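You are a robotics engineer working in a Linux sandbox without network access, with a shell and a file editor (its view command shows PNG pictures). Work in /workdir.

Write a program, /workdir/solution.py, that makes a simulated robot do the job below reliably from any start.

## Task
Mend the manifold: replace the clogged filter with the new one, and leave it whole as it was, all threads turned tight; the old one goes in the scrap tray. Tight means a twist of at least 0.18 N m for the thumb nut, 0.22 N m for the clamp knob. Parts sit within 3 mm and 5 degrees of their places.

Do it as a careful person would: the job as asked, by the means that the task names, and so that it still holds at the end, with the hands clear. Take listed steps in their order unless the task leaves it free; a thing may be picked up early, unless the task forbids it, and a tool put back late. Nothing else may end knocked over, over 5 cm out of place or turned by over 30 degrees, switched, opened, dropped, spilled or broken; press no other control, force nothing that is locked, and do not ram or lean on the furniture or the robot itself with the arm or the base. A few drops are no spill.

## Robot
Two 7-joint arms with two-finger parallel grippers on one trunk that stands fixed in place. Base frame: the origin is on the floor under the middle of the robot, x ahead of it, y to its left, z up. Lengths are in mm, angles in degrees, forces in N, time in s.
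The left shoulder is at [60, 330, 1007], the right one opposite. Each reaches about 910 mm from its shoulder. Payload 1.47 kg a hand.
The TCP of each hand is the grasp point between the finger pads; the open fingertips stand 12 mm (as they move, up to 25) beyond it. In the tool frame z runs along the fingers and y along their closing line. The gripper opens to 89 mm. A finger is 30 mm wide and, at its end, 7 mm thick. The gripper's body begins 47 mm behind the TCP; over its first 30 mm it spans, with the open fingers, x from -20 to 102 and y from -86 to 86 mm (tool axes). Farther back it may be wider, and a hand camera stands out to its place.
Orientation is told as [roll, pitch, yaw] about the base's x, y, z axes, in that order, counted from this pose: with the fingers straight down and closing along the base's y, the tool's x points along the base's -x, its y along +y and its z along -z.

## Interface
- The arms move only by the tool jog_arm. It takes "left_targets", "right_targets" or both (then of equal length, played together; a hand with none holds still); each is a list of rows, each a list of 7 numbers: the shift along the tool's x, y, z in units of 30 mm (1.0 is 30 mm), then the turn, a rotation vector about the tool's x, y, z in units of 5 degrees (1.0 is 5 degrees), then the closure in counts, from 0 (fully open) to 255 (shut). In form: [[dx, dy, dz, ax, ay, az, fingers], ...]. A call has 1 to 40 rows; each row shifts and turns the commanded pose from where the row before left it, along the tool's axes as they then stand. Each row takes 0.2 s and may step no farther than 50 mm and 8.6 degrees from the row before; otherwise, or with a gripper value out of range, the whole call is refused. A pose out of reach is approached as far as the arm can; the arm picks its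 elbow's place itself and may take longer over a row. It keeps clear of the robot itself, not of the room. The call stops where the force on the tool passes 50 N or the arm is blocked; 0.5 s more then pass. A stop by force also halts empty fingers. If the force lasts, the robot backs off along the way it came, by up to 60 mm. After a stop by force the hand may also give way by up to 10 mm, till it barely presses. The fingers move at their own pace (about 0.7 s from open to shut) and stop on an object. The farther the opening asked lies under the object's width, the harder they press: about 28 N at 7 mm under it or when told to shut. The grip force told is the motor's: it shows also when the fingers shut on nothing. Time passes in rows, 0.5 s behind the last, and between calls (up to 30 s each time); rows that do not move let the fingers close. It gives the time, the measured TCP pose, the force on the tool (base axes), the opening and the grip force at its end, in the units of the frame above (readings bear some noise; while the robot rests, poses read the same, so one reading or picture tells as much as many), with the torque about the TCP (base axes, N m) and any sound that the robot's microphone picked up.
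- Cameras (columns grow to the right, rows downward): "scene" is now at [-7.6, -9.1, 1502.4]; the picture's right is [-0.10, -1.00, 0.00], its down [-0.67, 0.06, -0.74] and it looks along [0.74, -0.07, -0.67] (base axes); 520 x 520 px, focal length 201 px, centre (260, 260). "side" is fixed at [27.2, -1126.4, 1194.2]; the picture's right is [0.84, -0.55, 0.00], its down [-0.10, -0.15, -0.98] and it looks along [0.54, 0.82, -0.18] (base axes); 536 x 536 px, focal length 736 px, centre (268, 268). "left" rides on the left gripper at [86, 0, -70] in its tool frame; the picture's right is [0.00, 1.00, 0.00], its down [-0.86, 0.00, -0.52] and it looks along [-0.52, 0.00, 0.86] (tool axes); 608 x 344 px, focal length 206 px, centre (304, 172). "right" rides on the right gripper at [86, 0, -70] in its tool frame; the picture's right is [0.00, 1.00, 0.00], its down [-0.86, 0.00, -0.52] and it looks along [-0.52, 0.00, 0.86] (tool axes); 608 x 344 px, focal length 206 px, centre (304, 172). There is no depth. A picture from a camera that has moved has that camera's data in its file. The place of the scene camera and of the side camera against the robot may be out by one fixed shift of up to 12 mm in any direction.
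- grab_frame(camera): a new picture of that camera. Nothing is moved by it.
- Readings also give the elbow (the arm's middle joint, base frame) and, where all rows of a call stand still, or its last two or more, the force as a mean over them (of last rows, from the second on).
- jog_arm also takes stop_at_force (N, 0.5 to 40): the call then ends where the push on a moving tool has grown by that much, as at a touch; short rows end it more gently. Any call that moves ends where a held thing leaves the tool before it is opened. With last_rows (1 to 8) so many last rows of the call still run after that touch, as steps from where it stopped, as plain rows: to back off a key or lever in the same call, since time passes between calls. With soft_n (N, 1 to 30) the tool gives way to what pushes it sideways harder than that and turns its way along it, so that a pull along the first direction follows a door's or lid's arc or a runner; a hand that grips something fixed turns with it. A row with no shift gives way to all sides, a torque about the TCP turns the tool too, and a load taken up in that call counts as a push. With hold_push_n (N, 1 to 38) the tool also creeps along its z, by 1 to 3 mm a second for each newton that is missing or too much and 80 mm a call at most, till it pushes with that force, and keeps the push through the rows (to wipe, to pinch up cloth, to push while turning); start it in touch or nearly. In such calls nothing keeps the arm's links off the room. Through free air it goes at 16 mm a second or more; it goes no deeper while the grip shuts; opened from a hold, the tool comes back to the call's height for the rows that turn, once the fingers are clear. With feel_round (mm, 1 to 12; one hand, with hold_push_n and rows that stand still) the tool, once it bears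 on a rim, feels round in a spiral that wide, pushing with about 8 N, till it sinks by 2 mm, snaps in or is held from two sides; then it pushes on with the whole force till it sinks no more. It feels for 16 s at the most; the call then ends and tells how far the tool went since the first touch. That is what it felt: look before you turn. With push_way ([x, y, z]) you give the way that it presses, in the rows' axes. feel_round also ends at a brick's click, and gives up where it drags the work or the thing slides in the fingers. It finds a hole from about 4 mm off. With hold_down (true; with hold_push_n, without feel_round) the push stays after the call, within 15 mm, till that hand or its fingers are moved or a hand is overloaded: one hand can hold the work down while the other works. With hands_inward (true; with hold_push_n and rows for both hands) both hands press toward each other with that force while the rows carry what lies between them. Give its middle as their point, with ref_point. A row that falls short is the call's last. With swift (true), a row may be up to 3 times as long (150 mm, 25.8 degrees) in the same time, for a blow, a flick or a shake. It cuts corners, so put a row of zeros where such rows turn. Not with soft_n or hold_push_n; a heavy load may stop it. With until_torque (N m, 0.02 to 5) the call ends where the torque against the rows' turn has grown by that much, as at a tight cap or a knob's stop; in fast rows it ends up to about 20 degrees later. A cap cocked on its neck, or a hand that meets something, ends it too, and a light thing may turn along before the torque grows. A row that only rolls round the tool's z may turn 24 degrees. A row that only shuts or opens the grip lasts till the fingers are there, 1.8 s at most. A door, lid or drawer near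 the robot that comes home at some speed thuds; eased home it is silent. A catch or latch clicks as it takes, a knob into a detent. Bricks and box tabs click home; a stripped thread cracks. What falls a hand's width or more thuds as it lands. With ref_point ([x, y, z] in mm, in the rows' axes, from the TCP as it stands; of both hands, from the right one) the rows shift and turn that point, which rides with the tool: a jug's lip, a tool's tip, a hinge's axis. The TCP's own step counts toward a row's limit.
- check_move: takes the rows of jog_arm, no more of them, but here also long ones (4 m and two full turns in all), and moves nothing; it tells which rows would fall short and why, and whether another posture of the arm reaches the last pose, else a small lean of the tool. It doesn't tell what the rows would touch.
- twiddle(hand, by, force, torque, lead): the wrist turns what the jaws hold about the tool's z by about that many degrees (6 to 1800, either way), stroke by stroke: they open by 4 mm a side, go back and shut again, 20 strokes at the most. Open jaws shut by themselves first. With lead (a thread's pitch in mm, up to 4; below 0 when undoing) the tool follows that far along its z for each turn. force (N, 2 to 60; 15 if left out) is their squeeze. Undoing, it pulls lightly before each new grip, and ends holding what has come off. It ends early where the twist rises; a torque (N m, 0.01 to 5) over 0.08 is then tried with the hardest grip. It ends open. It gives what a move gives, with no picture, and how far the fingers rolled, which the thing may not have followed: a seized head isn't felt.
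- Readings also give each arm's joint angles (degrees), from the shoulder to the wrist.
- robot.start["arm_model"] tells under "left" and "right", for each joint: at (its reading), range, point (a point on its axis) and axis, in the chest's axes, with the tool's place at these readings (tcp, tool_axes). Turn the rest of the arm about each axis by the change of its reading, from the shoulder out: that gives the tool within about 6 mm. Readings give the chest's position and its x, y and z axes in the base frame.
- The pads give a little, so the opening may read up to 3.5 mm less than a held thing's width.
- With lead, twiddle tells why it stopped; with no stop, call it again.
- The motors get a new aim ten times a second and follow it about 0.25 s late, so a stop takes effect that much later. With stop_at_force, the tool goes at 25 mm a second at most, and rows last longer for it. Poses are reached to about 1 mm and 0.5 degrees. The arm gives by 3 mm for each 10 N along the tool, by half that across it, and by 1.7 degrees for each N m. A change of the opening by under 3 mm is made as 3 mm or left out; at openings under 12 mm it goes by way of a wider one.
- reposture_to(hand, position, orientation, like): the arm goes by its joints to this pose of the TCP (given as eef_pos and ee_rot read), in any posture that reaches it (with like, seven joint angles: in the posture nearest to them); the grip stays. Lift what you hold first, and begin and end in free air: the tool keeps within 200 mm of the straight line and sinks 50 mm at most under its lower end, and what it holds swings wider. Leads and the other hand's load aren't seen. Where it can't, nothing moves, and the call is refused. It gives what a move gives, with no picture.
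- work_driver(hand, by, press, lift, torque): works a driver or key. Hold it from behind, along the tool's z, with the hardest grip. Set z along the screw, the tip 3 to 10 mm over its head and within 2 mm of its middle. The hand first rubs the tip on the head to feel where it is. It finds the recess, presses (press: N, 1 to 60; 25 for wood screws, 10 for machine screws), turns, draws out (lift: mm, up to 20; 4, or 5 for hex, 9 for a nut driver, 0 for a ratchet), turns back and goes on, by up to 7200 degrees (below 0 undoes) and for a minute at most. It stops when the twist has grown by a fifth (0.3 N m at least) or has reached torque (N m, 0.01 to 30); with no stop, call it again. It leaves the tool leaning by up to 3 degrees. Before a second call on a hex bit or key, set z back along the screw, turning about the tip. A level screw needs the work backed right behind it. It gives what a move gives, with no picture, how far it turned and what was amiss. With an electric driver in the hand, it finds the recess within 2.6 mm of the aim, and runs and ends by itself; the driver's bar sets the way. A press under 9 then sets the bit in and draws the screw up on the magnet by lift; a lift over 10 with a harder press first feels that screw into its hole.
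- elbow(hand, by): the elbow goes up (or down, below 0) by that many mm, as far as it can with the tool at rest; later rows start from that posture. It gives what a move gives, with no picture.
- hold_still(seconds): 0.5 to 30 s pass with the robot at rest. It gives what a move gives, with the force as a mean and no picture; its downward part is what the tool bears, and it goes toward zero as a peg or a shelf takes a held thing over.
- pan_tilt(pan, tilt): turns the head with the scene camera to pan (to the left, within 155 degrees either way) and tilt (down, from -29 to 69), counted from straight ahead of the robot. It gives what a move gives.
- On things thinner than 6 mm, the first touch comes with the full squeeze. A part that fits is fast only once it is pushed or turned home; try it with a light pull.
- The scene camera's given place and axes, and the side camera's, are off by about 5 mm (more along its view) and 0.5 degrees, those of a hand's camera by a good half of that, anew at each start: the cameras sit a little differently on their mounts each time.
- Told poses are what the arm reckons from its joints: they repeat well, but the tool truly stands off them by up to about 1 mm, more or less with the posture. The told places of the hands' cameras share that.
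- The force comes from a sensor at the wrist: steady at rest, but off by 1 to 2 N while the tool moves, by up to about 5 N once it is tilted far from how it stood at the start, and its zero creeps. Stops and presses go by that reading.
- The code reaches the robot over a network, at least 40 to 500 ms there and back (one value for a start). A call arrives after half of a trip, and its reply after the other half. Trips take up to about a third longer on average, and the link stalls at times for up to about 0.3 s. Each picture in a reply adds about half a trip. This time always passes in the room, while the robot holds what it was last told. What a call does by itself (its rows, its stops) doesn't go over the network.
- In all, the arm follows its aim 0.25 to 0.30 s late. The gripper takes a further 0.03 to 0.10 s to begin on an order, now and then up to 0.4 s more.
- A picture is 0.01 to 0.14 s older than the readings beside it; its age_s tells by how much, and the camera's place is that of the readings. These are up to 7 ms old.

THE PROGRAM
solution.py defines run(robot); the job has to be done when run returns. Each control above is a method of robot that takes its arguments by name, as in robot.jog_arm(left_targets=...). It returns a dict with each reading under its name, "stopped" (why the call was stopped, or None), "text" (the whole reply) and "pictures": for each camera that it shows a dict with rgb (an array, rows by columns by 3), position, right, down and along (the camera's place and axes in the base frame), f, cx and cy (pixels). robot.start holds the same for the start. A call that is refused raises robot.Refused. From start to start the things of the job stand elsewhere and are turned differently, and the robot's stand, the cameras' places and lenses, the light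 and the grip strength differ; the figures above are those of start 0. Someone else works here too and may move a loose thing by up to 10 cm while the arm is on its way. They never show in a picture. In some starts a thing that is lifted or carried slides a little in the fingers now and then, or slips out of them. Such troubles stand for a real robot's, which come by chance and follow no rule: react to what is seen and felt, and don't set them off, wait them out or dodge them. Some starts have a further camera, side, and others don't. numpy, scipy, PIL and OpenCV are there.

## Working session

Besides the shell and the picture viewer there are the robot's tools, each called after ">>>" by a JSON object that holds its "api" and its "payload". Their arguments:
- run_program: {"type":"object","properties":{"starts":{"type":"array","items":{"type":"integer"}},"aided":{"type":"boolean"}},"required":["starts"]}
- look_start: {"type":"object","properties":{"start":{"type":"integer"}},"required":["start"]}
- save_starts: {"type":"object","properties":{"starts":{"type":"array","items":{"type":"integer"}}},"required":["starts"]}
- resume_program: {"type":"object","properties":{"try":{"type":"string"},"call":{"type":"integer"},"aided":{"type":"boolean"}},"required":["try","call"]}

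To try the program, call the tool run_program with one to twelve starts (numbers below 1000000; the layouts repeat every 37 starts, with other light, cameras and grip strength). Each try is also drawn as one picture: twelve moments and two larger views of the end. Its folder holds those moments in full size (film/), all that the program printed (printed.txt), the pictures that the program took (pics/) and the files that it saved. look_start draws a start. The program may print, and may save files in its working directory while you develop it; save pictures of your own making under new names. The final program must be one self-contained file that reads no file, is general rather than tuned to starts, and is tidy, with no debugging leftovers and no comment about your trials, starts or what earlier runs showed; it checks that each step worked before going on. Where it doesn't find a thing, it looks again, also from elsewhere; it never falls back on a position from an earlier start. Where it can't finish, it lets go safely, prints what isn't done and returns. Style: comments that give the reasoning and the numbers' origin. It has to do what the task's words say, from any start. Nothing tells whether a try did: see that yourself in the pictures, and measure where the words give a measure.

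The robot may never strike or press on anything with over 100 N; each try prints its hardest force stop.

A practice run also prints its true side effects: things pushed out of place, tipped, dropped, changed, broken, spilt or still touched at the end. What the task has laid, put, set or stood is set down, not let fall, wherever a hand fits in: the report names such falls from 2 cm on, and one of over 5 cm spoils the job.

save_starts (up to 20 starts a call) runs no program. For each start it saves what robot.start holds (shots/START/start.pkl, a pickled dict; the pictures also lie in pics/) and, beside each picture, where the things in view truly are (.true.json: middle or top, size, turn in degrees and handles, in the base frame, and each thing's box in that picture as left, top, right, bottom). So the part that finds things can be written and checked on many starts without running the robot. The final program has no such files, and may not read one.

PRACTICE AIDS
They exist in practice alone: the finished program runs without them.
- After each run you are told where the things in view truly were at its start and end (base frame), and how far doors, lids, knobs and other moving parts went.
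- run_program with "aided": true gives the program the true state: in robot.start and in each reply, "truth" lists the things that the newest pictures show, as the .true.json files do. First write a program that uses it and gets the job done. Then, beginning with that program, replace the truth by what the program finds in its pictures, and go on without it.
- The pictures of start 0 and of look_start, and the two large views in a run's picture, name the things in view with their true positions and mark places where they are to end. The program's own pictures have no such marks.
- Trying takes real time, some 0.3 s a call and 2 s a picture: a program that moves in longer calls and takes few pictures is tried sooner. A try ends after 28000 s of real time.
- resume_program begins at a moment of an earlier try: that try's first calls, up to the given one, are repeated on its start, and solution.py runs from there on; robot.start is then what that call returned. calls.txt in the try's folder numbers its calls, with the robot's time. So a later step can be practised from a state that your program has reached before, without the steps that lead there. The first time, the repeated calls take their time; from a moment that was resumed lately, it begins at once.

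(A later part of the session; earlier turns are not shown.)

```bash
cd /workdir; cat src/a_head.py src/b_vision.py
```

```text
"""Mend the manifold: take its stack off the post, swap the filter, build it up again.

The stack is, from the top: clamp knob, fiber washer, bowl, thumb nut, end disc, filter.
Everything is found with the hand cameras and confirmed by touch or by a second look.
A part that has been moved or has slipped from the fingers is searched for and stood up again.
Lengths are in mm, angles in degrees, forces in N and torques in N m.
"""
from collections import namedtuple
from itertools import product

import cv2
import numpy as np
from scipy.optimize import least_squares
from scipy.spatial.transform import Rotation

UP = np.array([0.0, 0.0, 1.0])


class Trouble(Exception):
    """A step has failed and cannot be made good."""


class Dropped(Exception):
    """The carried part has left the fingers; carries the hand and the part's last place."""


# ---------------------------------------------------------------------------------------
# The parts. All are round, so a few measures taken from close pictures describe them.
#   seat:    height of the foot above the bench when the part is in its place
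#   bite:    how far below its top the fingertips take it (flat parts: all but 0.5 mm)
#   rests:   the tilts at which it can lie on a level surface
#   rims:    its visible circles, as (radius, height, end face +1/-1/0, lies on the wall)
#   patches: its coloured rings, as (radius, height, end face or 0 for the wall, colour);
#            the first one's colour is what the part is searched for by
#   wall:    heights between which it has its full radius
Part = namedtuple("Part", "name radius height seat bite rests rims patches wall")


def ring(name, radius, bore, height, seat, bite, colour, band=None):
    """A part that is alike at both ends; band is the height of its coloured end rings."""
    rims = [(r, h, face, r == radius) for r in (radius, bore)
            for h, face in ((height, 1), (0, -1))]
    patches = [((radius + bore) / 2, h, face, colour) for h, face in ((height, 1), (0, -1))]
    if band:
        rims += [(radius, band, 0, True), (radius, height - band, 0, True)]
    inset = (band or height) / 2
    patches += [(radius, inset, 0, colour), (radius, height - inset, 0, colour)]
    return Part(name, radius, height, seat, bite, (0, 90), tuple(rims), tuple(patches), (0, height))


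KNOB = Part("clamp knob", 19, 25, 142, 15, (0, 52, 90, 180),
            ((19, 25, 1, True), (19, 14, -1, True), (2.2, 25, 1, False), (8, 0, -1, False)),
            ((12, 25, 1, "black"), (0.6, 25, 1, "brass"), (19, 20, 0, "black"),
             (14, 14, -1, "black")), (14, 25))
BOWL = Part("filter bowl", 25.5, 94, 44, 32, (0, 90, 180),
            ((22.5, 94, 1, False), (3.1, 94, 1, False), (25.5, 90.5, 0, True),
             (25.5, 61, 0, True), (25.5, 30, 0, True), (25.5, 0, -1, True)),
            ((25.5, 38, 0, "green"), (25.5, 53, 0, "green"), (1, 94, 1, "black")), (0, 90))
WASHER = ring("fiber washer", 11, 3.3, 4, 138, 3.5, "red")
NUT = ring("thumb nut", 13, 5.2, 11, 114, 9, "brass")
DISC = ring("end disc", 16, 5.4, 6, 108, 5.5, "black")
OLD_FILTER = ring("clogged filter", 14, 10.4, 60, 48, 20, "beige", band=5)
NEW_FILTER = ring("new filter", 14, 10.4, 60, 48, 20, "blue", band=5)

COVERS = (KNOB, WASHER, BOWL, NUT, DISC)        # what lies over the filter, from the top
STACK_TOP = KNOB.seat + KNOB.height
ROD_TOP = 155           # tip of the post above the bench
TRAY_SIZE = (150, 110)
TRAY_RIM, TRAY_FLOOR = 30, 4

# Where a part is: the middle of its foot, and the direction from there to its top.
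Place = namedtuple("Place", "foot axis")


def unit(vector):
    return vector / np.linalg.norm(vector, axis=-1, keepdims=True)


def heading(angle):
    """The level direction at this angle from the base's x."""
    return np.array([np.cos(np.radians(angle)), np.sin(np.radians(angle)), 0.0])


def leaning(tilt, toward):
    """The direction that is tilted from the vertical by so much, toward this heading."""
    return np.cos(np.radians(tilt)) * UP + np.sin(np.radians(tilt)) * heading(toward)


def apart(a, b):
    """Distance of two points as seen from above."""
    return np.hypot(a[..., 0] - b[..., 0], a[..., 1] - b[..., 1])


def middle(part, place):
    return place.foot + place.axis * part.height / 2


def centred(part, point, axis):
    """The place of a part whose middle is at this point."""
    return Place(point - axis * part.height / 2, axis)


def lowest(part, place):
    """The level of the part's lowest point."""
    return place.foot[2] + min(height * place.axis[2] - radius * np.hypot(*place.axis[:2])
                               for radius, height, _, _ in part.rims)


def stands(place):
    return place.axis[2] > 0.9999


def is_tall(part):
    return part.height > 2 * part.radius


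def is_reversible(part):
    return 180 not in part.rests

# ---------------------------------------------------------------------------------------
# Seeing

def ramp(value, low, high):
    return np.clip((value - low) / (high - low), 0, 1)


def sample(image, pixels):
    """The image's values at a table of (column, row) places; 0 outside the picture."""
    return cv2.remap(image, np.float32(pixels), None, cv2.INTER_LINEAR)


class View:
    """A picture of a hand camera, with the edge and colour maps that parts are matched to."""

    def __init__(self, picture, hand):
        self.f = picture["f"]
        self.centre = np.array([picture["cx"], picture["cy"]]) - 0.5
        self.hand, self.p, self.R = hand, hand.p, hand.R
        self.mount(hand.camera_error)
        self.free = self.outside_gripper(picture["rgb"].shape[:2], hand.opening)

        # The commonest hue is the bench's grey; dividing by it cancels light and colour cast.
        rgb = cv2.GaussianBlur(picture["rgb"].astype(np.float32), (0, 0), 0.7)
        usual = rgb[(self.free > 0) & (rgb.min(2) > 35)][::7]
        for _ in range(3):
            off = np.linalg.norm(unit(usual) - unit(np.median(usual, axis=0)), axis=1)
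            usual = usual[off <= np.percentile(off, 70)]
        rgb /= np.median(usual, axis=0)
        self.rgb = rgb
        # Logarithms make edges and hues the same in light and shade; the 0.1 hides grain.
        log = np.log(rgb + 0.1)
        dx = cv2.Sobel(log, cv2.CV_32F, 1, 0, ksize=1) / 2
        dy = cv2.Sobel(log, cv2.CV_32F, 0, 1, ksize=1) / 2
        xx, xy, yy = (dx * dx).sum(2), (dx * dy).sum(2), (dy * dy).sum(2)
        self.gradients = np.dstack([xx + yy, xx - yy, 2 * xy])

        red, blue = log[..., 0] - log[..., 1], log[..., 2] - log[..., 1]
        self.grey = rgb.mean(2)
        around = cv2.blur(self.grey * self.free, (81, 81)) / (cv2.blur(self.free, (81, 81)) + 1e-3)
        self.colours = {
            "red": ramp(red, 0.3, 0.55),
            "brass": ramp(-blue, 0.25, 0.5) * ramp(red, 0, 0.1) * ramp(-red, -0.6, -0.45),
            "beige": ramp(red - blue, 0.12, 0.25) * ramp(blue, -0.65, -0.45) * ramp(-red, -0.35, -0.25),
            "green": ramp(-blue, 0.12, 0.22) * ramp(-red, -0.12, -0.06),
            "blue": ramp(blue - red, 0.25, 0.55),
            "black": ramp(-self.grey / np.maximum(around, 0.5), -0.85, -0.65)
            * ramp(-np.hypot(red, blue), -0.35, -0.2),
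        }

    def mount(self, error):
        """Place the camera, given its shift and turn (six numbers) from the told mount."""
        axes = self.R @ self.hand.camera_axes
        self.eye = self.p + self.R @ self.hand.camera_at + axes @ error[:3]
        self.axes = axes @ Rotation.from_rotvec(error[3:], degrees=True).as_matrix()

    def project(self, points):
        seen = (points - self.eye) @ self.axes
        return seen[..., :2] / np.maximum(seen[..., 2:], 1) * self.f + self.centre

    def scale(self, point):
        """Pixels to the millimetre at this point."""
        return self.f / max((point - self.eye) @ self.axes[:, 2], 50)

    def outside_gripper(self, shape, opening):
        """1 where the picture shows the room, 0 on the fingers and the palm (4 mm to spare)."""
        free = np.ones(shape, np.float32)
        inner, tip = opening / 2, fingertip(opening)
        finger = ((inner - 2, tip + 3), (inner + 10, tip + 3), (inner - 2, -25), (inner + 20, -15))
        linkage = ((inner, -15), (inner + 20, -15), (inner / 2 + 52, -45), (5, -45))
        for side in (1, -1):
            for piece in (finger, linkage):
                corners = np.array([[x, side * y, z] for x in (-17, 17) for y, z in piece])
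                outline = self.project(self.p + corners @ self.R.T).astype(np.int32)
                cv2.fillConvexPoly(free, cv2.convexHull(outline), 0)
        free[-35:] = 0
        return free

    def from_above(self, image, xs, ys, z):
        """The image laid onto the level plane z, with rows along xs and columns along ys."""
        grid = np.stack([*np.meshgrid(xs, ys, indexing="ij"), np.full((len(xs), len(ys)), z)], -1)
        return sample(image, self.project(grid))


class Shape:
    """Points on the edges and patches of a part that one view can see at a given place."""

    def __init__(self, view, part, place):
        self.view = view
        foot, axis = place
        across = unit(np.cross(axis, view.eye - foot + [0.01, 0.02, 0]))
        turn = np.linspace(0, 2 * np.pi, 32, endpoint=False)[:, None]
        outward = np.cos(turn) * across + np.sin(turn) * np.cross(axis, across)

        def circle(radius, height, face, wall):
            points = foot + height * axis + radius * outward
            to_eye = unit(view.eye - points)
            seen = (face * to_eye @ axis > 0.15) | (wall & ((to_eye * outward).sum(1) > 0.15))
            return points[seen], np.cross(axis, outward[seen])

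        edges = [circle(*rim) for rim in part.rims]
        # The wall's two outlines lie where the sight lines graze it.
        toward = np.cross(across, axis)
        graze = min(part.radius / max((view.eye - foot) @ toward, 1e-3), 1)
        if graze < 1:
            heights = np.arange(part.wall[0] + 2, part.wall[1], 6)[:, None]
            for side in (1, -1):
                out = graze * toward + side * np.sqrt(1 - graze ** 2) * across
                edges.append((foot + part.radius * out + heights * axis, np.tile(axis, (len(heights), 1))))
        self.points, along = (np.concatenate(column) for column in zip(*edges))
        run = view.project(self.points + 0.1 * along) - view.project(self.points)
        normal = np.arctan2(run[:, 0], -run[:, 1])
        self.cos, self.sin = np.cos(2 * normal), np.sin(2 * normal)
        self.patches = [(circle(r, h, face, face == 0)[0][::2], colour)
                        for r, h, face, colour in part.patches]

    def edges(self, shifts):
        """For each shift and edge point: the squared gradient, and the part of it that lies
        across the edge less the part that lies along it."""
        pixels = self.view.project(self.points + shifts[:, None])
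        total, straight, slanted = np.moveaxis(sample(self.view.gradients, pixels), 2, 0)
        return total, straight * self.cos + slanted * self.sin

    def likeness(self, shifts):
        """0 to 1: edges run the right way, whatever their contrast, and the colours agree."""
        total, across = self.edges(shifts)
        outline = (across / (total + 0.03 ** 2)).mean(1)      # 0.03 a pixel is mere grain
        colours = [sample(self.view.colours[colour], self.view.project(points + shifts[:, None]))
                   for points, colour in self.patches if len(points)]
        return np.sqrt(np.maximum(outline, 0) * (np.hstack(colours).mean(1) if colours else 0))

    def sharpness(self, shifts):
        """Peaks where the model's edges lie exactly on the picture's."""
        total, across = self.edges(shifts)
        return np.sqrt(np.maximum(total + across, 0) / 2).mean(1)


def lattice(directions, span, step):
    """All shifts of up to span along one or two directions."""
    ticks = np.arange(-np.ceil(span / step), np.ceil(span / step) + 1) * step
    return np.stack(np.meshgrid(*[ticks] * len(directions)), -1).reshape(-1, len(directions)) @ directions


LEVEL = np.eye(3)[:2]
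SEEN = 0.55             # likeness from which a part counts as seen


def likeliest(results):
    """The best of these (likeness, place) pairs."""
    return max(results, key=lambda result: result[0], default=(0, None))


def match(view, part, place, span, directions=LEVEL):
    """Slide the part about this place until it fits the picture; gives (likeness, place)."""
    pixel = 1 / view.scale(middle(part, place))
    shifts = lattice(directions, span, 1.3 * pixel)
    foot = place.foot + shifts[Shape(view, part, place).likeness(shifts).argmax()]
    shape = Shape(view, part, Place(foot, place.axis))
    shifts = lattice(directions, 1.5 * pixel, 0.15 * pixel)
    shift = shifts[shape.sharpness(shifts).argmax()]
    return shape.likeness(shift[None])[0], Place(foot + shift, place.axis)


def fit(views, part, centre, span, level):
    """Find how a part lies, any way round, within span of centre; gives (likeness, place).
    The first view gives its direction, and a second one, if there is one, its distance."""
    first = views[0]

    def settle(centre, axis, span, depth):
        ray = unit(centre - first.eye)
        side = unit(np.cross(ray, first.axes[:, 1]))
        across = np.array([side, np.cross(ray, side)])
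        likeness, place = match(first, part, centred(part, centre, axis), span, across)
        for view in views[1:]:
            other, place = match(view, part, place, depth, unit(middle(part, place) - first.eye)[None])
            likeness = np.sqrt(likeness * other)
        return likeness, place

    def refine(centre, axis):
        result = settle(centre, axis, 8, 8)
        for step in (12, 12, 6, 6, 3):
            centre, axis = middle(part, result[1]), result[1].axis
            frame = Rotation.align_vectors([axis], [UP])[0]
            axes = [axis] + [frame.apply(leaning(step, toward)) for toward in range(0, 360, 60)]
            result = likeliest(settle(centre, axis, 2, 3) for axis in axes)
        return result

    # Try all directions, 15 to 25 degrees apart, and refine the best with either end on top.
    ends = (1,) if is_reversible(part) else (1, -1)
    axes = [leaning(tilt, toward) for tilt, count in ((0, 1), (25, 10), (52, 19), (90, 24))
            for toward in np.arange(count) * 360 / count]
    _, rough = likeliest(settle(centre, end * axis, span, 45) for axis in axes for end in ends)
    likeness, place = likeliest(refine(middle(part, rough), end * rough.axis) for end in ends)

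    # Tilt and distance are seen poorly, so a way of resting on a level surface, and then one
    # on the bench at this level, is preferred if it fits nearly as well.
    axis = -place.axis if is_reversible(part) and place.axis[2] < 0 else place.axis
    toward = np.degrees(np.arctan2(axis[1], axis[0]))
    axis = max((leaning(tilt, toward) for tilt in part.rests), key=lambda rest: rest @ axis)
    resting = settle(middle(part, place), axis, 3, 3)
    ray = middle(part, resting[1]) - first.eye
    foot = resting[1].foot + ray / ray[2] * (level - lowest(part, resting[1]))
    matches = [match(view, part, Place(foot, axis), 2) for view in views]
    on_bench = np.prod([m[0] for m in matches]) ** (1 / len(views)), matches[0][1]
    return next(result for result in (on_bench, resting, (likeness, place)) if result[0] > likeness - 0.08)


def spots_of(view, part, xs, ys, z, allowed=lambda spot: True):
    """The most marked spots of the part's colour and size on the plane z, where allowed."""
    seen = view.from_above(view.colours[part.patches[0][3]] * view.free, xs, ys, z)
    size = part.radius / (xs[1] - xs[0])
    spot = cv2.GaussianBlur(seen, (0, 0), 0.6 * size) - cv2.GaussianBlur(seen, (0, 0), 1.6 * size)
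    peak = (spot == cv2.dilate(spot, np.ones((2 * int(size) + 1,) * 2))) & (spot > 0.05)
    rows, columns = np.nonzero(peak)
    points = [np.array([xs[rows[k]], ys[columns[k]], z]) for k in np.argsort(-spot[peak])]
    return [point for point in points if allowed(point)][:6]


def bench_height(views):
    """The level at which the bench's stains and scratches coincide in two views from above."""
    xs, ys = np.arange(450, 950, 4.0), np.arange(-380, 380, 4.0)
    marks = [np.clip(cv2.GaussianBlur(v.grey, (0, 0), 1.5) - cv2.GaussianBlur(v.grey, (0, 0), 4),
                     -0.01, 0.01) * cv2.erode(v.free, np.ones((15, 15))) for v in views]

    def agreement(z):
        a, b = (v.from_above(m, xs, ys, z) for v, m in zip(views, marks))
        # Lines that run from one camera to the other coincide at any level: take them out.
        a, b = (m - m.mean(1, keepdims=True) * (m != 0) for m in (a, b))
        # The cameras are not calibrated yet and may disagree by 8 mm in x.
        return max((np.roll(a, k, 0) * b).sum() for k in range(-2, 3)) / np.sqrt(
            (a * a).sum() * (b * b).sum() + 1e-12)

    return max(np.arange(600, 900, 4.0), key=agreement)


def strongest_line(evidence, xs, ys, length):
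    """The stretch of this length, within 25 degrees of the y axis, with the most evidence.
    Gives its middle and the level normal that points away from the robot."""
    step = ys[1] - ys[0]
    rows, columns = np.indices(evidence.shape)
    best = -np.inf
    for slope in np.tan(np.radians(np.arange(-25, 25.1, 0.5))):
        sheared = sample(evidence, np.dstack([columns, rows + slope * ys[columns] / step]))
        summed = cv2.blur(sheared, (int(length / step), 1), borderType=cv2.BORDER_CONSTANT)
        if summed.max() > best:
            best = summed.max()
            i, j = np.unravel_index(summed.argmax(), summed.shape)
            line = np.array([xs[i] + slope * ys[j], ys[j], 0]), unit(np.array([1, -slope, 0]))
    return line


def find_tray(views, xs, ys, level):
    """The middle of the red tray, or None. What is hidden counts neither for nor against."""
    step = xs[1] - xs[0]
    votes = sum(v.from_above((2 * v.colours["red"] - 1) * v.free, xs, ys, level + TRAY_RIM / 2)
                for v in views)
    u, w = np.meshgrid(*[np.arange(-96, 97, step)] * 2, indexing="ij")
    best, found = 0.3, None       # at least three tenths of it must show
    for angle in np.radians(np.arange(0, 180, 10)):
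        box = ((abs(u * np.cos(angle) + w * np.sin(angle)) < TRAY_SIZE[0] / 2)
               & (abs(w * np.cos(angle) - u * np.sin(angle)) < TRAY_SIZE[1] / 2))
        cover = cv2.filter2D(votes, -1, np.float32(box / box.sum()), borderType=cv2.BORDER_CONSTANT)
        if cover.max() > best:
            best = cover.max()
            i, j = np.nonzero(cover > 0.97 * best)
            found = np.array([xs[i].mean(), ys[j].mean(), level + TRAY_FLOOR])
    return found
```

```bash
cd /workdir; cat src/c_hand.py
```

```text
# ---------------------------------------------------------------------------------------
# Moving

# A pose of the tool. Its fingers always close along a level line: from straight down it is
# leant (camera side up, if positive) and then turned about the vertical.
Pose = namedtuple("Pose", "p yaw lean")
# A part in the fingers: its foot in the tool's axes, and the lean at which it is upright.
Held = namedtuple("Held", "part foot lean")
DOWN = np.diag([-1.0, 1.0, -1.0])

# The wrist's bearing is counted from the direction shoulder to tool. At 180 the camera is on
# the far side and the last joint in its middle; 45 to 315 keeps that joint off its stops.
BEARINGS = sorted(range(45, 316, 15), key=lambda bearing: abs(bearing - 180))
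LEANS = (0, 10, 20, 30, 40)         # leaning draws the wrist back, and so adds to the reach
# Beyond these leans the gripper's body or the wrist comes down onto the bench.
LEAST_LEAN, MOST_LEAN = -30, 62
REACH = 645                         # shoulder to wrist; the arm's model is straight at 649


def attitude(yaw, lean):
    return Rotation.from_euler("yz", [lean, yaw], degrees=True).as_matrix() @ DOWN


def upright_at(axis):
    """The lean at which this direction, given in the tool's axes, points up."""
    return round(float(np.degrees(np.arctan2(axis[0], -axis[2]))), 1)


def between(a, b, share):
    return Pose(*(u + (v - u) * share for u, v in zip(a, b)))


def sweep(a, b):
    """How far the hand's outline moves between two poses; it lies about 115 mm out."""
    return np.linalg.norm(b.p - a.p) + 2 * np.hypot(b.yaw - a.yaw, b.lean - a.lean)


def raised(pose, by):
    return pose._replace(p=pose.p + by * UP)


def fingertip(opening):
    """How far the fingertips stand beyond the TCP: 12 mm when open and 25 at the most,
    as they swing on 55 mm links."""
    return np.sqrt(55 ** 2 - (opening / 2 - 8.9) ** 2) - 30


def way_to_put(part, upright):
    """The best way of resting that a held part can be brought to, as (its tilt, the lean)."""
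    options = [(180, np.clip(upright, LEAST_LEAN, MOST_LEAN))]
    # Any part settles from 8 degrees off, and a flat one falls flat from 50 (it balances at 67).
    flat = part.height < part.radius
    for tilt, sign, turn in product(part.rests, (1, -1), (0, 360, -360)):
        exact = upright + sign * tilt + turn
        lean = np.clip(exact, *((-20, 35) if flat else (LEAST_LEAN, MOST_LEAN)))
        if abs(lean - exact) <= (50 if flat and tilt == 0 else 8):
            options.append((tilt, lean))
    return min(options, key=lambda option: (option[0], abs(option[1])))


# Points on the outline of the gripper's body, the camera and the flange, in the tool's axes.
BODY = np.array([(x, y, -47) for x in np.linspace(-20, 102, 6) for y in np.linspace(-45, 45, 5)]
                + [(x, y, z) for x in (-50, 105) for y in (-45, -22, 0, 22, 45) for z in (-95, -140)])
RIM = np.array([heading(angle) for angle in range(0, 360, 45)])


class Hand:
    """One arm with its gripper and camera."""

    def __init__(self, robot, name):
        self.robot, self.name = robot, name
        self.side = 1 if name == "left" else -1
        self.shoulder = np.add(robot.start["chest position"], [60, 330 * self.side, 0])
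        # It waits before its own shoulder, out of the other's way.
        self.home = Pose(self.shoulder + [390, 70 * self.side, 45], self.side * 180.0, 0.0)
        self.held, self.closure = None, 0.0
        self.read(robot.start)
        self.take_stock(near=0.0)
        picture = robot.start["pictures"][name]
        self.camera_at = self.R.T @ (picture["position"] - self.p)
        self.camera_axes = self.R.T @ np.column_stack([picture[k] for k in ("right", "down", "along")])
        self.camera_error = np.zeros(6)

    def read(self, reply):
        self.p = np.array(reply[self.name + "_eef_pos"], float)
        self.R = Rotation.from_euler("xyz", reply[self.name + "_ee_rot"], degrees=True).as_matrix() @ DOWN
        self.opening = reply[self.name + "_opening"]
        self.force = np.array(reply[self.name + "_ft_force"], float)
        self.twist = reply[self.name + "_moment"][2]

    def take_stock(self, near=None):
        """Count on from the measured pose, as the robot does after a stop. Of the yaws that
        are whole turns apart, take the one in the wrist's range, or the one nearest to near."""
        self.aim_p, self.aim_R = self.p, self.R
        near = self.yaw_for(self.p, 180) if near is None else near
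        yaw = near + (np.degrees(np.arctan2(-self.R[0, 1], self.R[1, 1])) - near + 180) % 360 - 180
        self.pose = Pose(self.p, yaw, np.degrees(np.arctan2(self.R[2, 0], -self.R[2, 2])))

    def look(self):
        return View(self.robot.grab_frame(camera=self.name)["pictures"][self.name], self)

    # Poses

    def yaw_for(self, point, bearing):
        way = point - self.shoulder
        return np.degrees(np.arctan2(way[1], way[0])) + self.side * bearing

    def wrist(self, pose):
        """By the arm's model the wrist's middle lies 247 mm behind the TCP and 76 mm off the
        tool's axis; at full reach that is toward the shoulder."""
        z = attitude(pose.yaw, pose.lean)[:, 2]
        behind = pose.p - 247 * z
        return behind + 76 * unit(np.cross(z, np.cross(self.shoulder - behind, z)))

    def stretch(self, pose):
        return np.linalg.norm(self.wrist(pose) - self.shoulder)

    def reaches(self, pose):
        bearing = self.side * (pose.yaw - self.yaw_for(pose.p, 0))
        return 30 < bearing < 330 and self.stretch(pose) < REACH

    def above(self, pose, by):
        """The pose raised by so much, or as far as the arm reaches."""
        while by > 0 and self.stretch(raised(pose, by)) > REACH - 1:
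            by -= 3
        return raised(pose, max(by, 0))

    def aimed(self, point, distance, bearing, lean, aside=0):
        """The pose whose z axis points at this point from this distance."""
        yaw = self.yaw_for(point, bearing)
        return Pose(point - attitude(yaw, lean) @ [0, aside, distance], yaw, lean)

    def grasping(self, part, place, bearing, lean):
        """The pose for taking a part, with the middle of the bite between the fingertips."""
        upside_down = is_tall(part) and place.axis[2] < -0.3
        point = place.foot + place.axis * (part.bite / 2 if upside_down else part.height - part.bite / 2)
        depth = part.bite / 2 if stands(place) else max(part.bite / 2, 6)
        # The fingers stay 0.5 mm above what the part rests on. Where a leaning finger's lower
        # corner would not, they take it up to 9 mm nearer to that corner, and then less deeply.
        room = point[2] - lowest(part, place) - 0.5
        sin, cos = abs(np.sin(np.radians(lean))), np.cos(np.radians(lean))
        shift = np.clip(15 - (room - depth * cos) / sin, 0, 9) if lean else 0
        depth = min(depth, (room - (15 - shift) * sin) / cos)
        yaw = self.yaw_for(point, bearing)
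        in_tool = [-np.sign(lean) * shift, 0, fingertip(2 * part.radius) - depth]
        return Pose(point - attitude(yaw, lean) @ in_tool, yaw, lean)

    def carrying(self, foot, yaw):
        """The pose in which the held part stands upright with its foot at this point."""
        return Pose(foot - attitude(yaw, self.held.lean) @ self.held.foot, yaw, self.held.lean)

    def touching_down(self, spot, yaw, lean):
        """The pose in which the held part, or else a finger, comes down on this spot."""
        pose = Pose(np.zeros(3), yaw, lean)
        centre = middle(self.held.part, self.held_place(pose))
        return pose._replace(p=spot - [*centre[:2], self.tips(pose, self.opening)[:, 2].min()])

    def held_place(self, pose=None):
        """Where the held part is in this pose, or by the last reading."""
        p, R = (pose.p, attitude(pose.yaw, pose.lean)) if pose else (self.p, self.R)
        return Place(p + R @ self.held.foot, R @ attitude(0, self.held.lean)[2])

    def tips(self, pose, opening):
        """Points, about 25 mm apart, on the outline of the fingers and of what they hold."""
        tip = fingertip(opening)
        points = [[(x, side * (opening / 2 + y), z) for x in (-15, 0, 15) for side in (1, -1)
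                   for y, z in ((0, tip), (8, tip), (16, 0), (28, -22), (42, -47))]]
        if self.held:
            part, foot, lean = self.held
            points += [foot + (radius * RIM + height * UP) @ attitude(0, lean)
                       for radius, height, _, _ in part.rims]
        return pose.p + np.vstack(points) @ attitude(pose.yaw, pose.lean).T

    def body(self, pose):
        """Points on the outline of the rest of the hand, and under the wrist (55 mm thick)."""
        return np.vstack([pose.p + BODY @ attitude(pose.yaw, pose.lean).T,
                          self.wrist(pose) + 40 * RIM - 55 * UP])

    # Motions

    def play(self, steps, **options):
        """Run (shift, turn) steps in the tool's axes; True if nothing stopped them."""
        rows = [[float(v) for v in (*(shift / 30), *(turn / 5), self.closure)] for shift, turn in steps]
        rows.append([0.0] * 6 + [self.closure])       # a still row lets the arm settle
        for first in range(0, len(rows), 40):
            reply = self.robot.jog_arm(**{self.name + "_targets": rows[first:first + 40]}, **options)
            self.read(reply)
            if reply["stopped"]:
                self.take_stock()
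                break
        # The fingers are told to shut 9 mm too far, so without the part they close in.
        if self.held and (self.opening < 2 * self.held.part.radius - 5
                          or "left the tool" in (reply["stopped"] or "")):
            place, self.held = self.held_place(), None
            raise Dropped(self, place)
        return not reply["stopped"]

    def go(self, pose, pace=35.0, touch=None, bound=False):
        """Move straight to the pose, by pace mm a row. With touch, stop at that force and
        return False. bound says that the hand holds something that is fixed."""
        start = self.pose._replace(p=self.aim_p)
        askew = Rotation.from_matrix(self.aim_R @ attitude(start.yaw, start.lean).T).as_rotvec()
        turn = np.hypot(pose.yaw - start.yaw, pose.lean - start.lean) + np.degrees(np.linalg.norm(askew))
        count = int(max(1, np.ceil(np.linalg.norm(pose.p - start.p) / pace), np.ceil(turn / 8)))
        steps = []
        for share in np.arange(1, count + 1) / count:
            p, yaw, lean = between(start, pose, share)
            R = Rotation.from_rotvec(askew * (1 - share)).as_matrix() @ attitude(yaw, lean)
            steps.append((self.aim_R.T @ (p - self.aim_p),
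                          Rotation.from_matrix(self.aim_R.T @ R).as_rotvec(degrees=True)))
            self.aim_p, self.aim_R = p, R
        self.pose = pose
        if not self.play(steps, **({"stop_at_force": touch} if touch else {})):
            if touch:
                return False
            raise Trouble(f"the {self.name} arm was stopped on its way")
        if not bound:
            if np.linalg.norm(self.p - pose.p) > 5:
                self.take_stock()
                raise Trouble(f"the {self.name} arm fell short of a pose")
            # Rows are relative, so the reckoned aim drifts off the robot's own. Taking over
            # half of each miss removes the drift without chasing the 0.3 mm of scatter.
            miss = Rotation.from_matrix(self.R @ self.aim_R.T).as_rotvec()
            self.aim_p = (self.aim_p + self.p) / 2
            self.aim_R = Rotation.from_rotvec(miss / 2).as_matrix() @ self.aim_R
        return True

    def roll(self, by, rise=0.0, pace=23.9, **options):
        """Turn the upright tool about its axis (anticlockwise from above, if positive) by pace
        degrees a row, rising as it goes; True if nothing stopped it."""
        count = int(np.ceil(abs(by) / pace))
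        self.aim_p = self.aim_p - rise * self.aim_R[:, 2]
        self.aim_R = self.aim_R @ Rotation.from_euler("z", -by, degrees=True).as_matrix()
        self.pose = Pose(self.pose.p + rise * UP, self.pose.yaw + by, self.pose.lean)
        return self.play([(-rise / count * UP, -by / count * UP)] * count, **options)

    def open_to(self, opening):
        """Opening and counts are in line: 89.8 mm at 0, and 0.3545 mm less for each count."""
        self.held = None
        self.closure = float(np.clip((89.8 - opening) / 0.3545, 0, 255))
        self.play([])

    def grip(self, part, place):
        """Close on a part; True if the fingers stopped at its width."""
        self.open_to(2 * part.radius - 9)
        if abs(self.opening - 2 * part.radius) > 3:
            return False
        # Closing has centred the part between the fingers and laid it along them.
        lean = upright_at(place.axis @ attitude(self.pose.yaw, self.pose.lean))
        centre = (middle(part, place) - self.p) @ self.R * [1, 0, 1]
        self.held = Held(part, centre - attitude(0, lean)[2] * part.height / 2, lean)
        return True

    def let_go(self, part, rise):
        self.open_to(2 * part.radius + 14)
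        self.go(self.above(self.pose, rise), pace=10)
```

```bash
cd /workdir; cat src_v1/d_job.py
```

```text
# ---------------------------------------------------------------------------------------
# The job

# Torque to turn each thread to. The task asks for 0.18 and 0.22; the wrist reads to about
# 0.03, and these leave four times that in hand.
TIGHT = {NUT: 0.30, KNOB: 0.35}
THREAD = 6              # both threads run 6 mm from their first turn to their seat
STROKE = 270            # one stroke of the wrist ...
ADVANCE = 0.75          # ... moves them this far: they are right-handed, 1 mm a turn
# Sideways offsets to try when a part catches on the post. The bores have 0.4 mm of play and
# the post's ends are chamfered, so rings 0.8 mm apart leave no gaps.
SEARCH = [np.zeros(3)] * 2 + [0.8 * n * heading(a) for n in (1, 2, 3)
                              for a in np.arange(0, 360, 60 / n)]


class Job:
    def __init__(self, robot):
        self.robot = robot
        self.hands = [Hand(robot, "left"), Hand(robot, "right")]
        self.main = None                # the hand that works at the post
        self.post = None                # where the post's axis meets the bench
        self.leaflet = self.edge = None     # lines on the bench, each as (middle, normal)
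        self.tray = None                # middle of the tray's floor
        self.stack = [OLD_FILTER, DISC, NUT, BOWL, WASHER, KNOB]
        self.loose = {}                 # part: its place on the bench

    def on_post(self, height):
        return self.post + height * UP

    # Keeping clear

    def clearance(self, hand, pose, opening, but=None):
        """Distance of the hand in this pose from the nearest thing on the bench."""
        points = hand.points(pose, opening)
        height = points[:, 2] - self.post[2]
        # Upright cylinders as (middle, radius, top): the manifold's plate, its block with the
        # ports, and the post, thickened so that it cannot slip between the hand's points.
        things = [(self.post, 82, 10), (self.post, 60, 42), (self.post, 14, ROD_TOP)]
        things += [(self.post, part.radius, part.seat + part.height) for part in self.stack]
        for part, place in self.loose.items():
            if part is not but:
                top = part.height if abs(place.axis[2]) > 0.5 else 2 * part.radius
                reach = part.radius + part.height / 2 * np.hypot(*place.axis[:2])
                things.append((middle(part, place), reach, top + place.foot[2] - self.post[2]))
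        if self.tray is not None:
            things.append((self.tray, np.hypot(*TRAY_SIZE) / 2, TRAY_RIM))
        gaps = [np.maximum(apart(points, at) - radius, height - top) for at, radius, top in things]
        return min(np.min(gaps), self.leaflet_gap(points).min())

    def leaflet_gap(self, points):
        """The leaflet is 420 mm wide and 265 mm high, and leans back by 1 in 2."""
        at, normal = self.leaflet
        height = points[..., 2] - self.post[2]
        return np.maximum.reduce([0.9 * (0.5 * height - (points - at) @ normal),
                                  abs((points - at) @ np.cross(UP, normal)) - 215, height - 270])

    def choose(self, hand, poses, opening, room=15, but=None):
        """The first pose in reach that has this much room, else the roomiest, else None."""
        best, most = None, -np.inf
        for pose in filter(hand.reaches, poses):
            gap = self.clearance(hand, pose, opening, but)
            if gap >= room:
                return pose
            if gap > most:
                best, most = pose, gap
        return best

    def travel(self, hand, goal):
        """Go up, across and down to the goal, no higher than the things on the way demand."""
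        for other in self.hands:
            if other is not hand:
                self.rest(other)

        def margin(way):
            path = [between(a, b, share) for a, b in zip(way, way[1:])
                    for share in np.linspace(0, 1, int(sweep(a, b) / 10) + 2)]
            if max(hand.stretch(pose) for pose in path) > 647:
                return -np.inf
            # At speed the arm strays by some 10 mm from its line; near the ends it does not.
            return min(0, *(self.clearance(hand, pose, hand.opening)
                            - min(20, 5 + 0.2 * min(sweep(pose, way[0]), sweep(pose, way[-1])))
                            for pose in path))

        def climb(pose, level):
            """Straight up as far as the arm reaches, then on up while drawing in."""
            straight = pose
            while straight.p[2] < level and hand.stretch(raised(straight, 5)) < 644:
                straight = raised(straight, min(5, level - straight.p[2]))
            top = raised(straight, max(level - straight.p[2], 0))
            while hand.stretch(top) > 645:
                top = top._replace(p=top.p + 3 * unit((hand.shoulder - top.p) * [1, 1, 0]))
            return [straight, top]

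        start, best, route = hand.pose, -np.inf, None
        for level in np.arange(min(start.p[2], goal.p[2]), self.post[2] + 350, 15):
            way = climb(start, level) + climb(goal, level)[::-1]
            score = margin(way)
            if score > best:
                best, route = score, way
            if best == 0:
                break
        if best < -15:
            raise Trouble(f"there is no free way for the {hand.name} hand")
        for pose in (*route, goal):
            if sweep(hand.pose, pose) > 0.01:
                hand.go(pose)

    def rest(self, hand):
        """Draw the hand back before its own shoulder, out of the other's way."""
        pose = Pose(hand.shoulder + [390, 70 * hand.side, 45], hand.side * 180.0, 0.0)
        if np.linalg.norm(hand.pose.p - pose.p) > 10:
            high = raised(hand.pose, max(self.post[2] + 260 - hand.pose.p[2], 0))
            while high.p[2] > hand.pose.p[2] and hand.stretch(high) > 645:
                high = raised(high, -5)
            hand.go(high)
            hand.go(pose)

    def view_of(self, hand, point, distance, bearings=BEARINGS, leans=LEANS, aside=0):
        """Take a picture with this point ahead of the fingers; None if that is out of reach."""
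        poses = (hand.aimed(point, distance, b, lean, aside) for lean in leans for b in bearings)
        pose = self.choose(hand, poses, hand.opening, room=8)
        if pose is None:
            return None
        self.travel(hand, pose)
        return hand.look()

    # Getting to know the bench

    def survey(self):
        """Look down from high up with both hands and find the manifold and what lies about."""
        for hand in self.hands:
            # Half a turn of the wrist, taken while moving out, leaves the other hand room.
            hand.open_to(6)
            hand.go(Pose(hand.shoulder + [440, -50 * hand.side, 95], hand.side * 90.0, 0.0))
        views, level = [], None
        xs, ys = np.arange(350, 1000, 3.0), np.arange(-650, 650, 3.0)
        for ahead, inward in ((630, 70), (550, 150), (590, -30)):
            for hand in self.hands:
                # At a lean of 31 degrees the camera looks straight down.
                hand.go(Pose(hand.shoulder + [ahead, -inward * hand.side, 65], hand.side * 180.0, 31.0))
                views.append(hand.look())
            level = level or bench_height(views)
            found = {part: max((match(view, part, Place(np.append(spot[:2], foot), UP), 20)
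                                for view in views
                                for spot in spots_of(view, part.patches[0][3], part.radius, xs, ys,
                                                     foot + part.height, lambda spot: True)),
                               key=lambda result: result[0], default=(0, None))
                     for part, foot in ((KNOB, level + KNOB.seat), (NEW_FILTER, level))}
            self.tray = find_tray(views, xs, ys, level)
            missing = [part.name for part in found if found[part][0] < SEEN]
            missing += ["scrap tray"] * (self.tray is None)
            if not missing:
                break
        else:
            raise Trouble("could not find the " + " or the ".join(missing))
        self.post = found[KNOB][1].foot - KNOB.seat * UP
        self.loose[NEW_FILTER] = found[NEW_FILTER][1]
        self.main = min(self.hands, key=lambda hand: apart(hand.shoulder, self.post))

        # The leaflet's foot is a step from grey to white behind the manifold.
        xs = np.arange(self.post[0] + 70, self.post[0] + 500, 3.0)
        step = 0
        for view in views:
            light, shown = (view.from_above(m, xs, ys, level) for m in (np.log(view.grey + 0.1), view.free))
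            step += np.clip(light[6:] - light[:-6], -0.2, 0.2) * (shown[6:] * shown[:-6] > 0.99)
        self.leaflet = strongest_line(np.float32(step), xs[3:-3], ys, 420)
        # The bench's front edge is a thin line of bare wood before it.
        xs = np.arange(self.post[0] - 400, self.post[0] - 40, 3.0)
        wood = sum(view.from_above(np.clip(view.rgb[..., 0] - view.rgb[..., 2], 0, 0.4) * view.free,
                                   xs, ys, level) for view in views)
        self.edge = strongest_line(wood - cv2.blur(wood, (1, 11)), xs, ys, 900)

    def calibrate(self, hand):
        """Find the camera's true mount by looking at the knob from several sides.

        The told mount is off by several mm, and the parts go onto the post with 0.4 mm of
        play. For the main hand this also gives the post's place as that arm reckons it."""
        hand.open_to(62)
        # (distance, bearing, leans, aside): the views off to the sides show the camera's
        # error along its axis; those round the upright tool show the rest.
        plan = [(110, 180, (25, 35, 45), 0), (60, 180, (15, 35, 45), 45), (60, 180, (15, 35, 45), -45)]
        if hand is self.main:
            plan += [(32, bearing, (0,), 0) for bearing in (300, 180, 60)]
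        guess, doubt = self.on_post(STACK_TOP), np.full(3, 10.0 if hand is self.main else 1.0)
        sights = []

        def misfit(x):
            misses = []
            for view, pixel in sights:
                view.mount(x[3:])
                misses += list((view.project(x[:3]) - pixel) / 0.25)
            # The mount is told to about 2 mm (5 along the view) and 0.3 degrees.
            return [*misses, *((x[:3] - guess) / doubt), *(x[3:] / [2, 2, 5, 0.3, 0.3, 0.3])]

        def solve():
            x = least_squares(misfit, np.append(guess, hand.camera_error)).x
            hand.camera_error = x[3:]
            if hand is self.main:
                self.post = x[:3] - STACK_TOP * UP
            return np.abs(misfit(x)[:2 * len(sights)]).max()

        for distance, bearing, leans, aside in plan:
            view = self.view_of(hand, self.on_post(STACK_TOP), distance, [bearing], leans, aside)
            likeness, place = match(view, KNOB, Place(self.on_post(KNOB.seat), UP), 25) if view else (0, None)
            if likeness > 0.35:
                sights.append((view, view.project(place.foot + KNOB.height * UP)))
                solve()
        if hand is not self.main:
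            return
        if len(sights) < len(plan) - 1:
            raise Trouble("could not measure where the post stands")

        # Pictures give the height to a millimetre or two; the washer needs better, so feel it.
        hand.open_to(14)
        above = hand.aimed(self.on_post(STACK_TOP), fingertip(14) + 7, 60, 0)
        hand.go(above)
        if hand.go(raised(above, -14), pace=0.7, touch=3):
            raise Trouble("the clamp knob is not where it was seen")
        guess[2], doubt[2] = hand.p[2] - fingertip(hand.opening), 0.1
        hand.go(above)
        if solve() > 8:
            raise Trouble("the pictures of the manifold disagree with each other")
        for part, place in self.loose.items():
            place.foot[2] = self.post[2]
        self.tray[2] = self.post[2] + TRAY_FLOOR

    # Finding loose parts

    def find(self, view, part, span):
        """Look for a loose part within span of its last known place and note where it is."""
        last = self.loose[part]
        likeness, place = match(view, part, last, 8)
        if likeness < SEEN:
            near = middle(part, last)
            xs, ys = (np.arange(-span, span, 2.0) + c for c in near[:2])

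            def allowed(spot):
                return self.leaflet_gap(spot) > 0 and all(
                    apart(spot, middle(other, at)) > other.radius + 5
                    for other, at in self.loose.items() if other is not part)

            _, height, _, colour = part.patches[0]
            for spot in spots_of(view, colour, part.radius, xs, ys, self.post[2] + height, allowed):
                result = match(view, part, Place(np.append(spot[:2], self.post[2]), UP), 12 + part.radius)
                if result[0] > likeness:
                    likeness, place = result
        if likeness > SEEN:
            self.loose[part] = place
        return likeness > SEEN

    def notice(self, view, but=None):
        """Note whatever else this picture shows to have been moved."""
        for part in list(self.loose):
            if part is not but:
                self.find(view, part, 130)

    def sight(self, hand, part):
        """Find a loose part, from above its last place first and then from farther round."""
        last = middle(part, self.loose[part])
        aims = [(last, 150, BEARINGS)]
        aims += [(last + reach * heading(angle), 210, BEARINGS[turn:]) for reach, turn in ((90, 0), (220, 5))
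                 for angle in (0, 90, 180, 270)]
        for point, distance, bearings in aims:
            for looker in sorted(self.hands, key=lambda other: other is not hand):
                view = self.view_of(looker, point, distance, bearings, LEANS[1:])
                if view:
                    self.notice(view, but=part)
                    if self.find(view, part, 400):
                        return
                    break
        raise Trouble(f"could not find the {part.name}")

    # Taking

    def ways(self, part, hands, low, lift):
        """The (hand, lean) pairs that can hold the part at this point and lift it by so much."""
        return [(hand, lean) for lean in LEANS for hand in hands
                if all(hand.stretch(raised(hand.grasping(part, low, 180, lean), by)) < 642 for by in (0, lift))]

    def post_ways(self, part):
        return self.ways(part, [self.main], self.on_post(part.seat), ROD_TOP + 8 - part.seat)

    def pick(self, part, wanted):
        """Take a part off the bench, in one of the wanted ways if it can; gives the hand, or None."""
        opening = 2 * part.radius + 20

        def plan():
            foot = self.loose[part].foot
            nearest = sorted(self.hands, key=lambda hand: apart(hand.shoulder, foot))
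            possible = self.ways(part, nearest, foot, 50)
            best, most = None, -np.inf
            for hand, lean in sorted(possible, key=lambda way: way not in wanted):
                poses = (hand.grasping(part, foot, bearing, lean) for bearing in BEARINGS)
                pose = self.choose(hand, poses, opening, but=part)
                gap = min(self.clearance(hand, pose, opening, part), 6)
                if gap > most:
                    best, most = (hand, pose), gap
            if best is None:
                raise Trouble(f"the {part.name} is out of reach")
            return best

        self.sight(plan()[0], part)
        hand, grasp = plan()
        hand.open_to(opening)

        # A picture tells precisely where a part is across the view, but less so along it. So
        # take two from close by, a quarter turn apart, and trust each where it is good.
        foot = self.loose[part].foot
        bearing = hand.side * (grasp.yaw - hand.yaw_for(foot, 0))
        sideways = sorted(BEARINGS, key=lambda other: abs(abs(other - bearing) - 90))[:8]
        weights, weighted = np.zeros((2, 2)), np.zeros(2)
        for bearings, leans in ((sideways, LEANS), ([bearing], [grasp.lean])):
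            view = self.view_of(hand, foot + part.height * UP, 36 + grasp.lean / 2, bearings, leans)
            if view:
                likeness, place = match(view, part, Place(foot, UP), 8)
                if likeness < SEEN:
                    return None
                across = unit(np.cross(UP, foot - view.eye))[:2]
                weight = np.outer(across, across) + 0.05 * np.eye(2)
                weights, weighted = weights + weight, weighted + weight @ place.foot[:2]
        if weights.any():
            foot = np.append(np.linalg.solve(weights, weighted), foot[2])
        self.loose[part] = Place(foot, UP)

        grasp = hand.grasping(part, foot, bearing, grasp.lean)
        above = raised(grasp, part.bite + 8)
        hand.go(above)
        if hand.go(raised(grasp, 2), pace=3, touch=6) and hand.go(grasp) and hand.grip(part, foot):
            del self.loose[part]
            self.seen_when_taken = self.seen_in_hand(hand.look())
            hand.go(raised(grasp, 15), pace=5)
            return hand
        hand.open_to(opening)
        hand.go(above)
        return None

    def take_off(self, part, wanted):
        """Take the top part off the post; gives the hand, or None."""
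        hand, ways = self.main, self.post_ways(part)
        lean = min(ways, key=lambda way: way not in wanted, default=(hand, None))[1]
        if lean is None or (lean and part in TIGHT):
            raise Trouble("the manifold is out of reach")
        seat, opening = self.on_post(part.seat), 2 * part.radius + 14
        top = max(ROD_TOP, part.seat + part.height) + 8
        grasp = hand.grasping(part, seat, 180 - STROKE / 2 * hand.side * (part in TIGHT), lean)
        above = raised(grasp, top - (part.seat + part.height - part.bite) + lean / 3)
        self.travel(hand, above)
        hand.open_to(opening)
        if not (hand.go(raised(grasp, 2), pace=4, touch=6) and hand.go(grasp)):
            hand.go(above)
            return None
        if not (self.unscrew(hand, part) if part in TIGHT else hand.grip(part, seat)):
            hand.open_to(opening)
            hand.go(above)
            return None
        self.stack.remove(part)
        self.seen_when_taken = self.seen_in_hand(hand.look())
        if not hand.go(hand.carrying(self.on_post(ROD_TOP + 8), hand.pose.yaw), pace=4, touch=15):
            raise Trouble(f"the {part.name} sticks on the post")
        return hand

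    def comes_up(self, hand, unloaded):
        """Pull lightly at the held part; True if it follows, else the pull is let off again."""
        low = hand.pose._replace(p=np.append(hand.pose.p[:2], hand.p[2]))
        # The arm gives 3 mm to 10 N, so a part on its thread holds 4 mm back with about 10 N.
        hand.go(raised(low, 4), bound=True)
        if hand.p[2] - low.p[2] > 2 and unloaded - hand.force[2] < 3:
            return True
        hand.go(low, bound=True)
        return False

    def unscrew(self, hand, part):
        """Undo a thread stroke by stroke; True with the part free in the hand."""
        start = hand.pose
        for stroke in range(int(3 * THREAD / ADVANCE)):
            rise = min(ADVANCE * stroke, THREAD + 1)
            hand.go(raised(start, rise))
            unloaded = hand.force[2]
            if not hand.grip(part, self.on_post(part.seat + rise)):
                return False
            hand.roll(STROKE, ADVANCE)
            if rise > THREAD - 2 and self.comes_up(hand, unloaded):
                return True
            hand.open_to(2 * part.radius + 12)
            hand.roll(-STROKE)
        raise Trouble(f"the {part.name} does not come off its thread")

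    # Putting

    def seen_in_hand(self, view):
        """How far above its reckoned place the held part shows."""
        place = view.hand.held_place()
        _, seen = match(view, view.hand.held.part, place, 12, place.axis[None])
        return (seen.foot - place.foot) @ place.axis

    def check_grip(self, hand):
        """See whether the part has slid down in the fingers, and allow for that."""
        view = hand.look()
        slide = self.seen_in_hand(view) - self.seen_when_taken
        if abs(slide) > 1.5:            # two pictures of an unmoved part agree to about 1 mm
            hand.held = hand.held._replace(foot=hand.held.foot + slide * attitude(0, hand.held.lean)[2])
        return view

    def free_spot(self, hand, wanted):
        """A spot on the bench for the held part, from which it can be taken in a wanted way."""
        part, _, lean = hand.held
        xs, ys = np.arange(-200, 200, 10.0), np.arange(-500, 500, 10.0)
        spots = self.post + np.stack(np.meshgrid(xs, ys, [0]), -1).reshape(-1, 3)
        # The hand's body sweeps 112 mm round a part and its fingers 55 mm; the body clears
        # whatever is lower than 60 mm. A part that rolls should stay on the bench.
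        gaps = [apart(spots, self.post) - 150, apart(spots, self.tray) - 150,
                self.leaflet_gap(spots) - 110, (spots - self.edge[0]) @ self.edge[1] - 95]
        for other, place in self.loose.items():
            tallest = max(part.height, other.height)
            gaps.append(apart(spots, middle(other, place)) - (145 if tallest > 60 else 100 if tallest > 30 else 80))
        cost = apart(spots, hand.p) + 0.5 * apart(spots, hand.shoulder) - 30 * np.minimum(np.min(gaps, 0), 0)
        for spot in spots[np.argsort(cost)]:
            if (hand, lean) in self.ways(part, [hand], spot, 120) and (
                    not wanted or set(wanted) & set(self.ways(part, self.hands, spot, 120))):
                return spot
        raise Trouble(f"there is no room to put the {part.name} down")

    def lower(self, hand, spot, slack):
        """Let the held part down till it touches; True if that is within slack of the spot."""
        yaw = hand.pose.yaw
        if hand.go(hand.carrying(spot + slack * UP, yaw), pace=5, touch=6):
            return not hand.go(hand.carrying(spot - slack * UP, yaw), pace=0.8, touch=3)
        return False

    def let_go(self, hand, rise):
        hand.open_to(2 * hand.held.part.radius + 14)
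        hand.go(raised(hand.pose, rise), pace=10)

    def hover(self, hand, foot):
        """Carry the part to this point, turning the wrist no more than need be."""
        yaws = sorted((hand.yaw_for(foot, bearing) for bearing in BEARINGS),
                      key=lambda yaw: abs(yaw - hand.pose.yaw))
        low = self.choose(hand, (hand.carrying(foot, yaw) for yaw in yaws
                                 if hand.reaches(hand.carrying(foot + 60 * UP, yaw))), hand.opening + 20)
        if low is None:
            return False
        self.travel(hand, raised(low, 30))
        return True

    def park(self, hand, wanted=()):
        """Stand the held part on the bench."""
        part = hand.held.part
        for _ in range(3):
            spot = self.free_spot(hand, wanted)
            if self.hover(hand, spot):
                self.check_grip(hand)
                if self.lower(hand, spot, 7):
                    self.loose[part] = Place(np.append(hand.held_place().foot[:2], spot[2]), UP)
                    self.let_go(hand, part.bite + 25)
                    self.find(hand.look(), part, 60)
                    return True
                hand.go(hand.carrying(spot + 110 * UP, hand.pose.yaw))
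                self.notice(hand.look())
        raise Trouble(f"could not stand the {part.name} on the bench")

    def put_in_tray(self, hand):
        """Stand the held part in the tray, after looking whether that has been moved."""
        part = hand.held.part
        for _ in range(4):
            # From 100 mm up, the camera sees the tray past the part in the fingers.
            if not self.hover(hand, self.tray + 70 * UP):
                return False
            xs, ys = (np.arange(-240, 240, 3.0) + c for c in self.tray[:2])
            tray = find_tray([self.check_grip(hand)], xs, ys, self.post[2])
            if tray is None:
                raise Trouble("could not find the scrap tray")
            moved, self.tray = apart(tray, self.tray), tray
            if moved < 25:
                hand.go(hand.carrying(tray + 45 * UP, hand.pose.yaw))
                if self.lower(hand, tray, 7):
                    self.loose[part] = Place(np.append(hand.held_place().foot[:2], tray[2]), UP)
                    self.let_go(hand, part.bite + 25)
                    return self.find(hand.look(), part, 60) or True
                hand.go(hand.carrying(tray + 100 * UP, hand.pose.yaw))
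        return False

    def put_on_post(self, hand):
        """Thread the held part onto the post and down to its seat; True if it sits there."""
        part = hand.held.part
        landing = part.seat + THREAD * (part in TIGHT)
        yaw = hand.yaw_for(self.post, 180 + STROKE / 2 * hand.side * (part in TIGHT))
        self.travel(hand, hand.carrying(self.on_post(ROD_TOP + 15), yaw))
        self.check_grip(hand)
        height = ROD_TOP + 3
        for offset in SEARCH:
            hand.go(hand.carrying(self.on_post(height) + offset, yaw))
            hand.go(hand.carrying(self.on_post(landing - 6) + offset, yaw),
                    pace=1.0 if height - landing < 60 else 1.5, touch=5, bound=True)
            height = hand.held_place().foot[2] - self.post[2]
            if height < landing + 2 and (part not in TIGHT or self.screw_tight(hand, part)):
                break
            height += 2.5
            hand.go(raised(hand.pose, 2.5), bound=True)
        else:
            hand.go(hand.carrying(self.on_post(ROD_TOP + 8), yaw), pace=4)
            return False
        self.stack.append(part)
        self.let_go(hand, max(ROD_TOP - part.seat - part.height, 0) + part.bite + 8 + hand.pose.lean / 3)
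        likeness, place = match(hand.look(), part, Place(self.on_post(part.seat), UP), 12, UP[None])
        return True

    def screw_tight(self, hand, part):
        """Run the held part down its thread and tighten it; False if the thread does not take."""
        first, unloaded, zero = hand.pose.yaw, hand.force[2], hand.twist
        for stroke in range(int(2 * THREAD / ADVANCE)):
            sunk = min(ADVANCE * (stroke + 1), THREAD)
            # The first strokes press 1 mm (3 N) ahead so that the thread takes. The last go at
            # 40 degrees a second, and so overrun the stop by 10 degrees, or about 0.07 N m.
            if not hand.roll(-STROKE, -ADVANCE - (stroke < 2), 23.9 if sunk < THREAD - 1 else 8,
                             until_torque=0.08):
                while hand.pose.yaw > first - STROKE:
                    hand.roll(-3)
                    if hand.twist - zero > TIGHT[part]:
                        return True
            if stroke == 1 and self.comes_up(hand, unloaded):
                return False
            hand.open_to(2 * part.radius + 12)
            hand.roll(first - hand.pose.yaw)
            foot = self.on_post(part.seat + THREAD - sunk)
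            hand.go(hand.grasping(part, foot, 180, 0)._replace(yaw=first))
            unloaded, zero = hand.force[2], hand.twist
            if not hand.grip(part, foot):
                raise Trouble(f"the {part.name} has not stayed on its thread")
        raise Trouble(f"the {part.name} does not come tight")

    # The whole

    def bring(self, part, ways, put):
        """Take a part from wherever it is and put it; ways() tells which grips serve for that."""
        for _ in range(8):
            try:
                hand = self.take_off(part, ways()) if part in self.stack else self.pick(part, ways())
                if hand is None:
                    continue
                if (hand, hand.held.lean) in ways() and put(hand):
                    return
                if hand.held:
                    self.park(hand, ways())
            except Dropped:
                self.robot.hold_still(seconds=2)
                for hand in self.hands:
                    hand.take_stock()
                    hand.look()
                self.robot.grab_frame(camera="scene")
                raise Trouble(f"dropped the {part.name}")
        raise Trouble(f"could not handle the {part.name}")

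    def work(self):
        self.survey()
        for hand in sorted(self.hands, key=lambda hand: hand is not self.main):
            self.calibrate(hand)
        for part in (KNOB, WASHER, BOWL, NUT, DISC):
            self.bring(part, lambda: self.post_ways(part), lambda hand: self.park(hand, self.post_ways(part)))
        self.bring(OLD_FILTER, lambda: self.ways(OLD_FILTER, self.hands, self.tray, 130), self.put_in_tray)
        for part in (NEW_FILTER, DISC, NUT, BOWL, WASHER, KNOB):
            self.bring(part, lambda: self.post_ways(part), self.put_on_post)
        for hand in self.hands:
            self.rest(hand)


def run(robot):
    job = Job(robot)
    try:
        job.work()
    except Trouble as trouble:
        print("Not done:", trouble)
```

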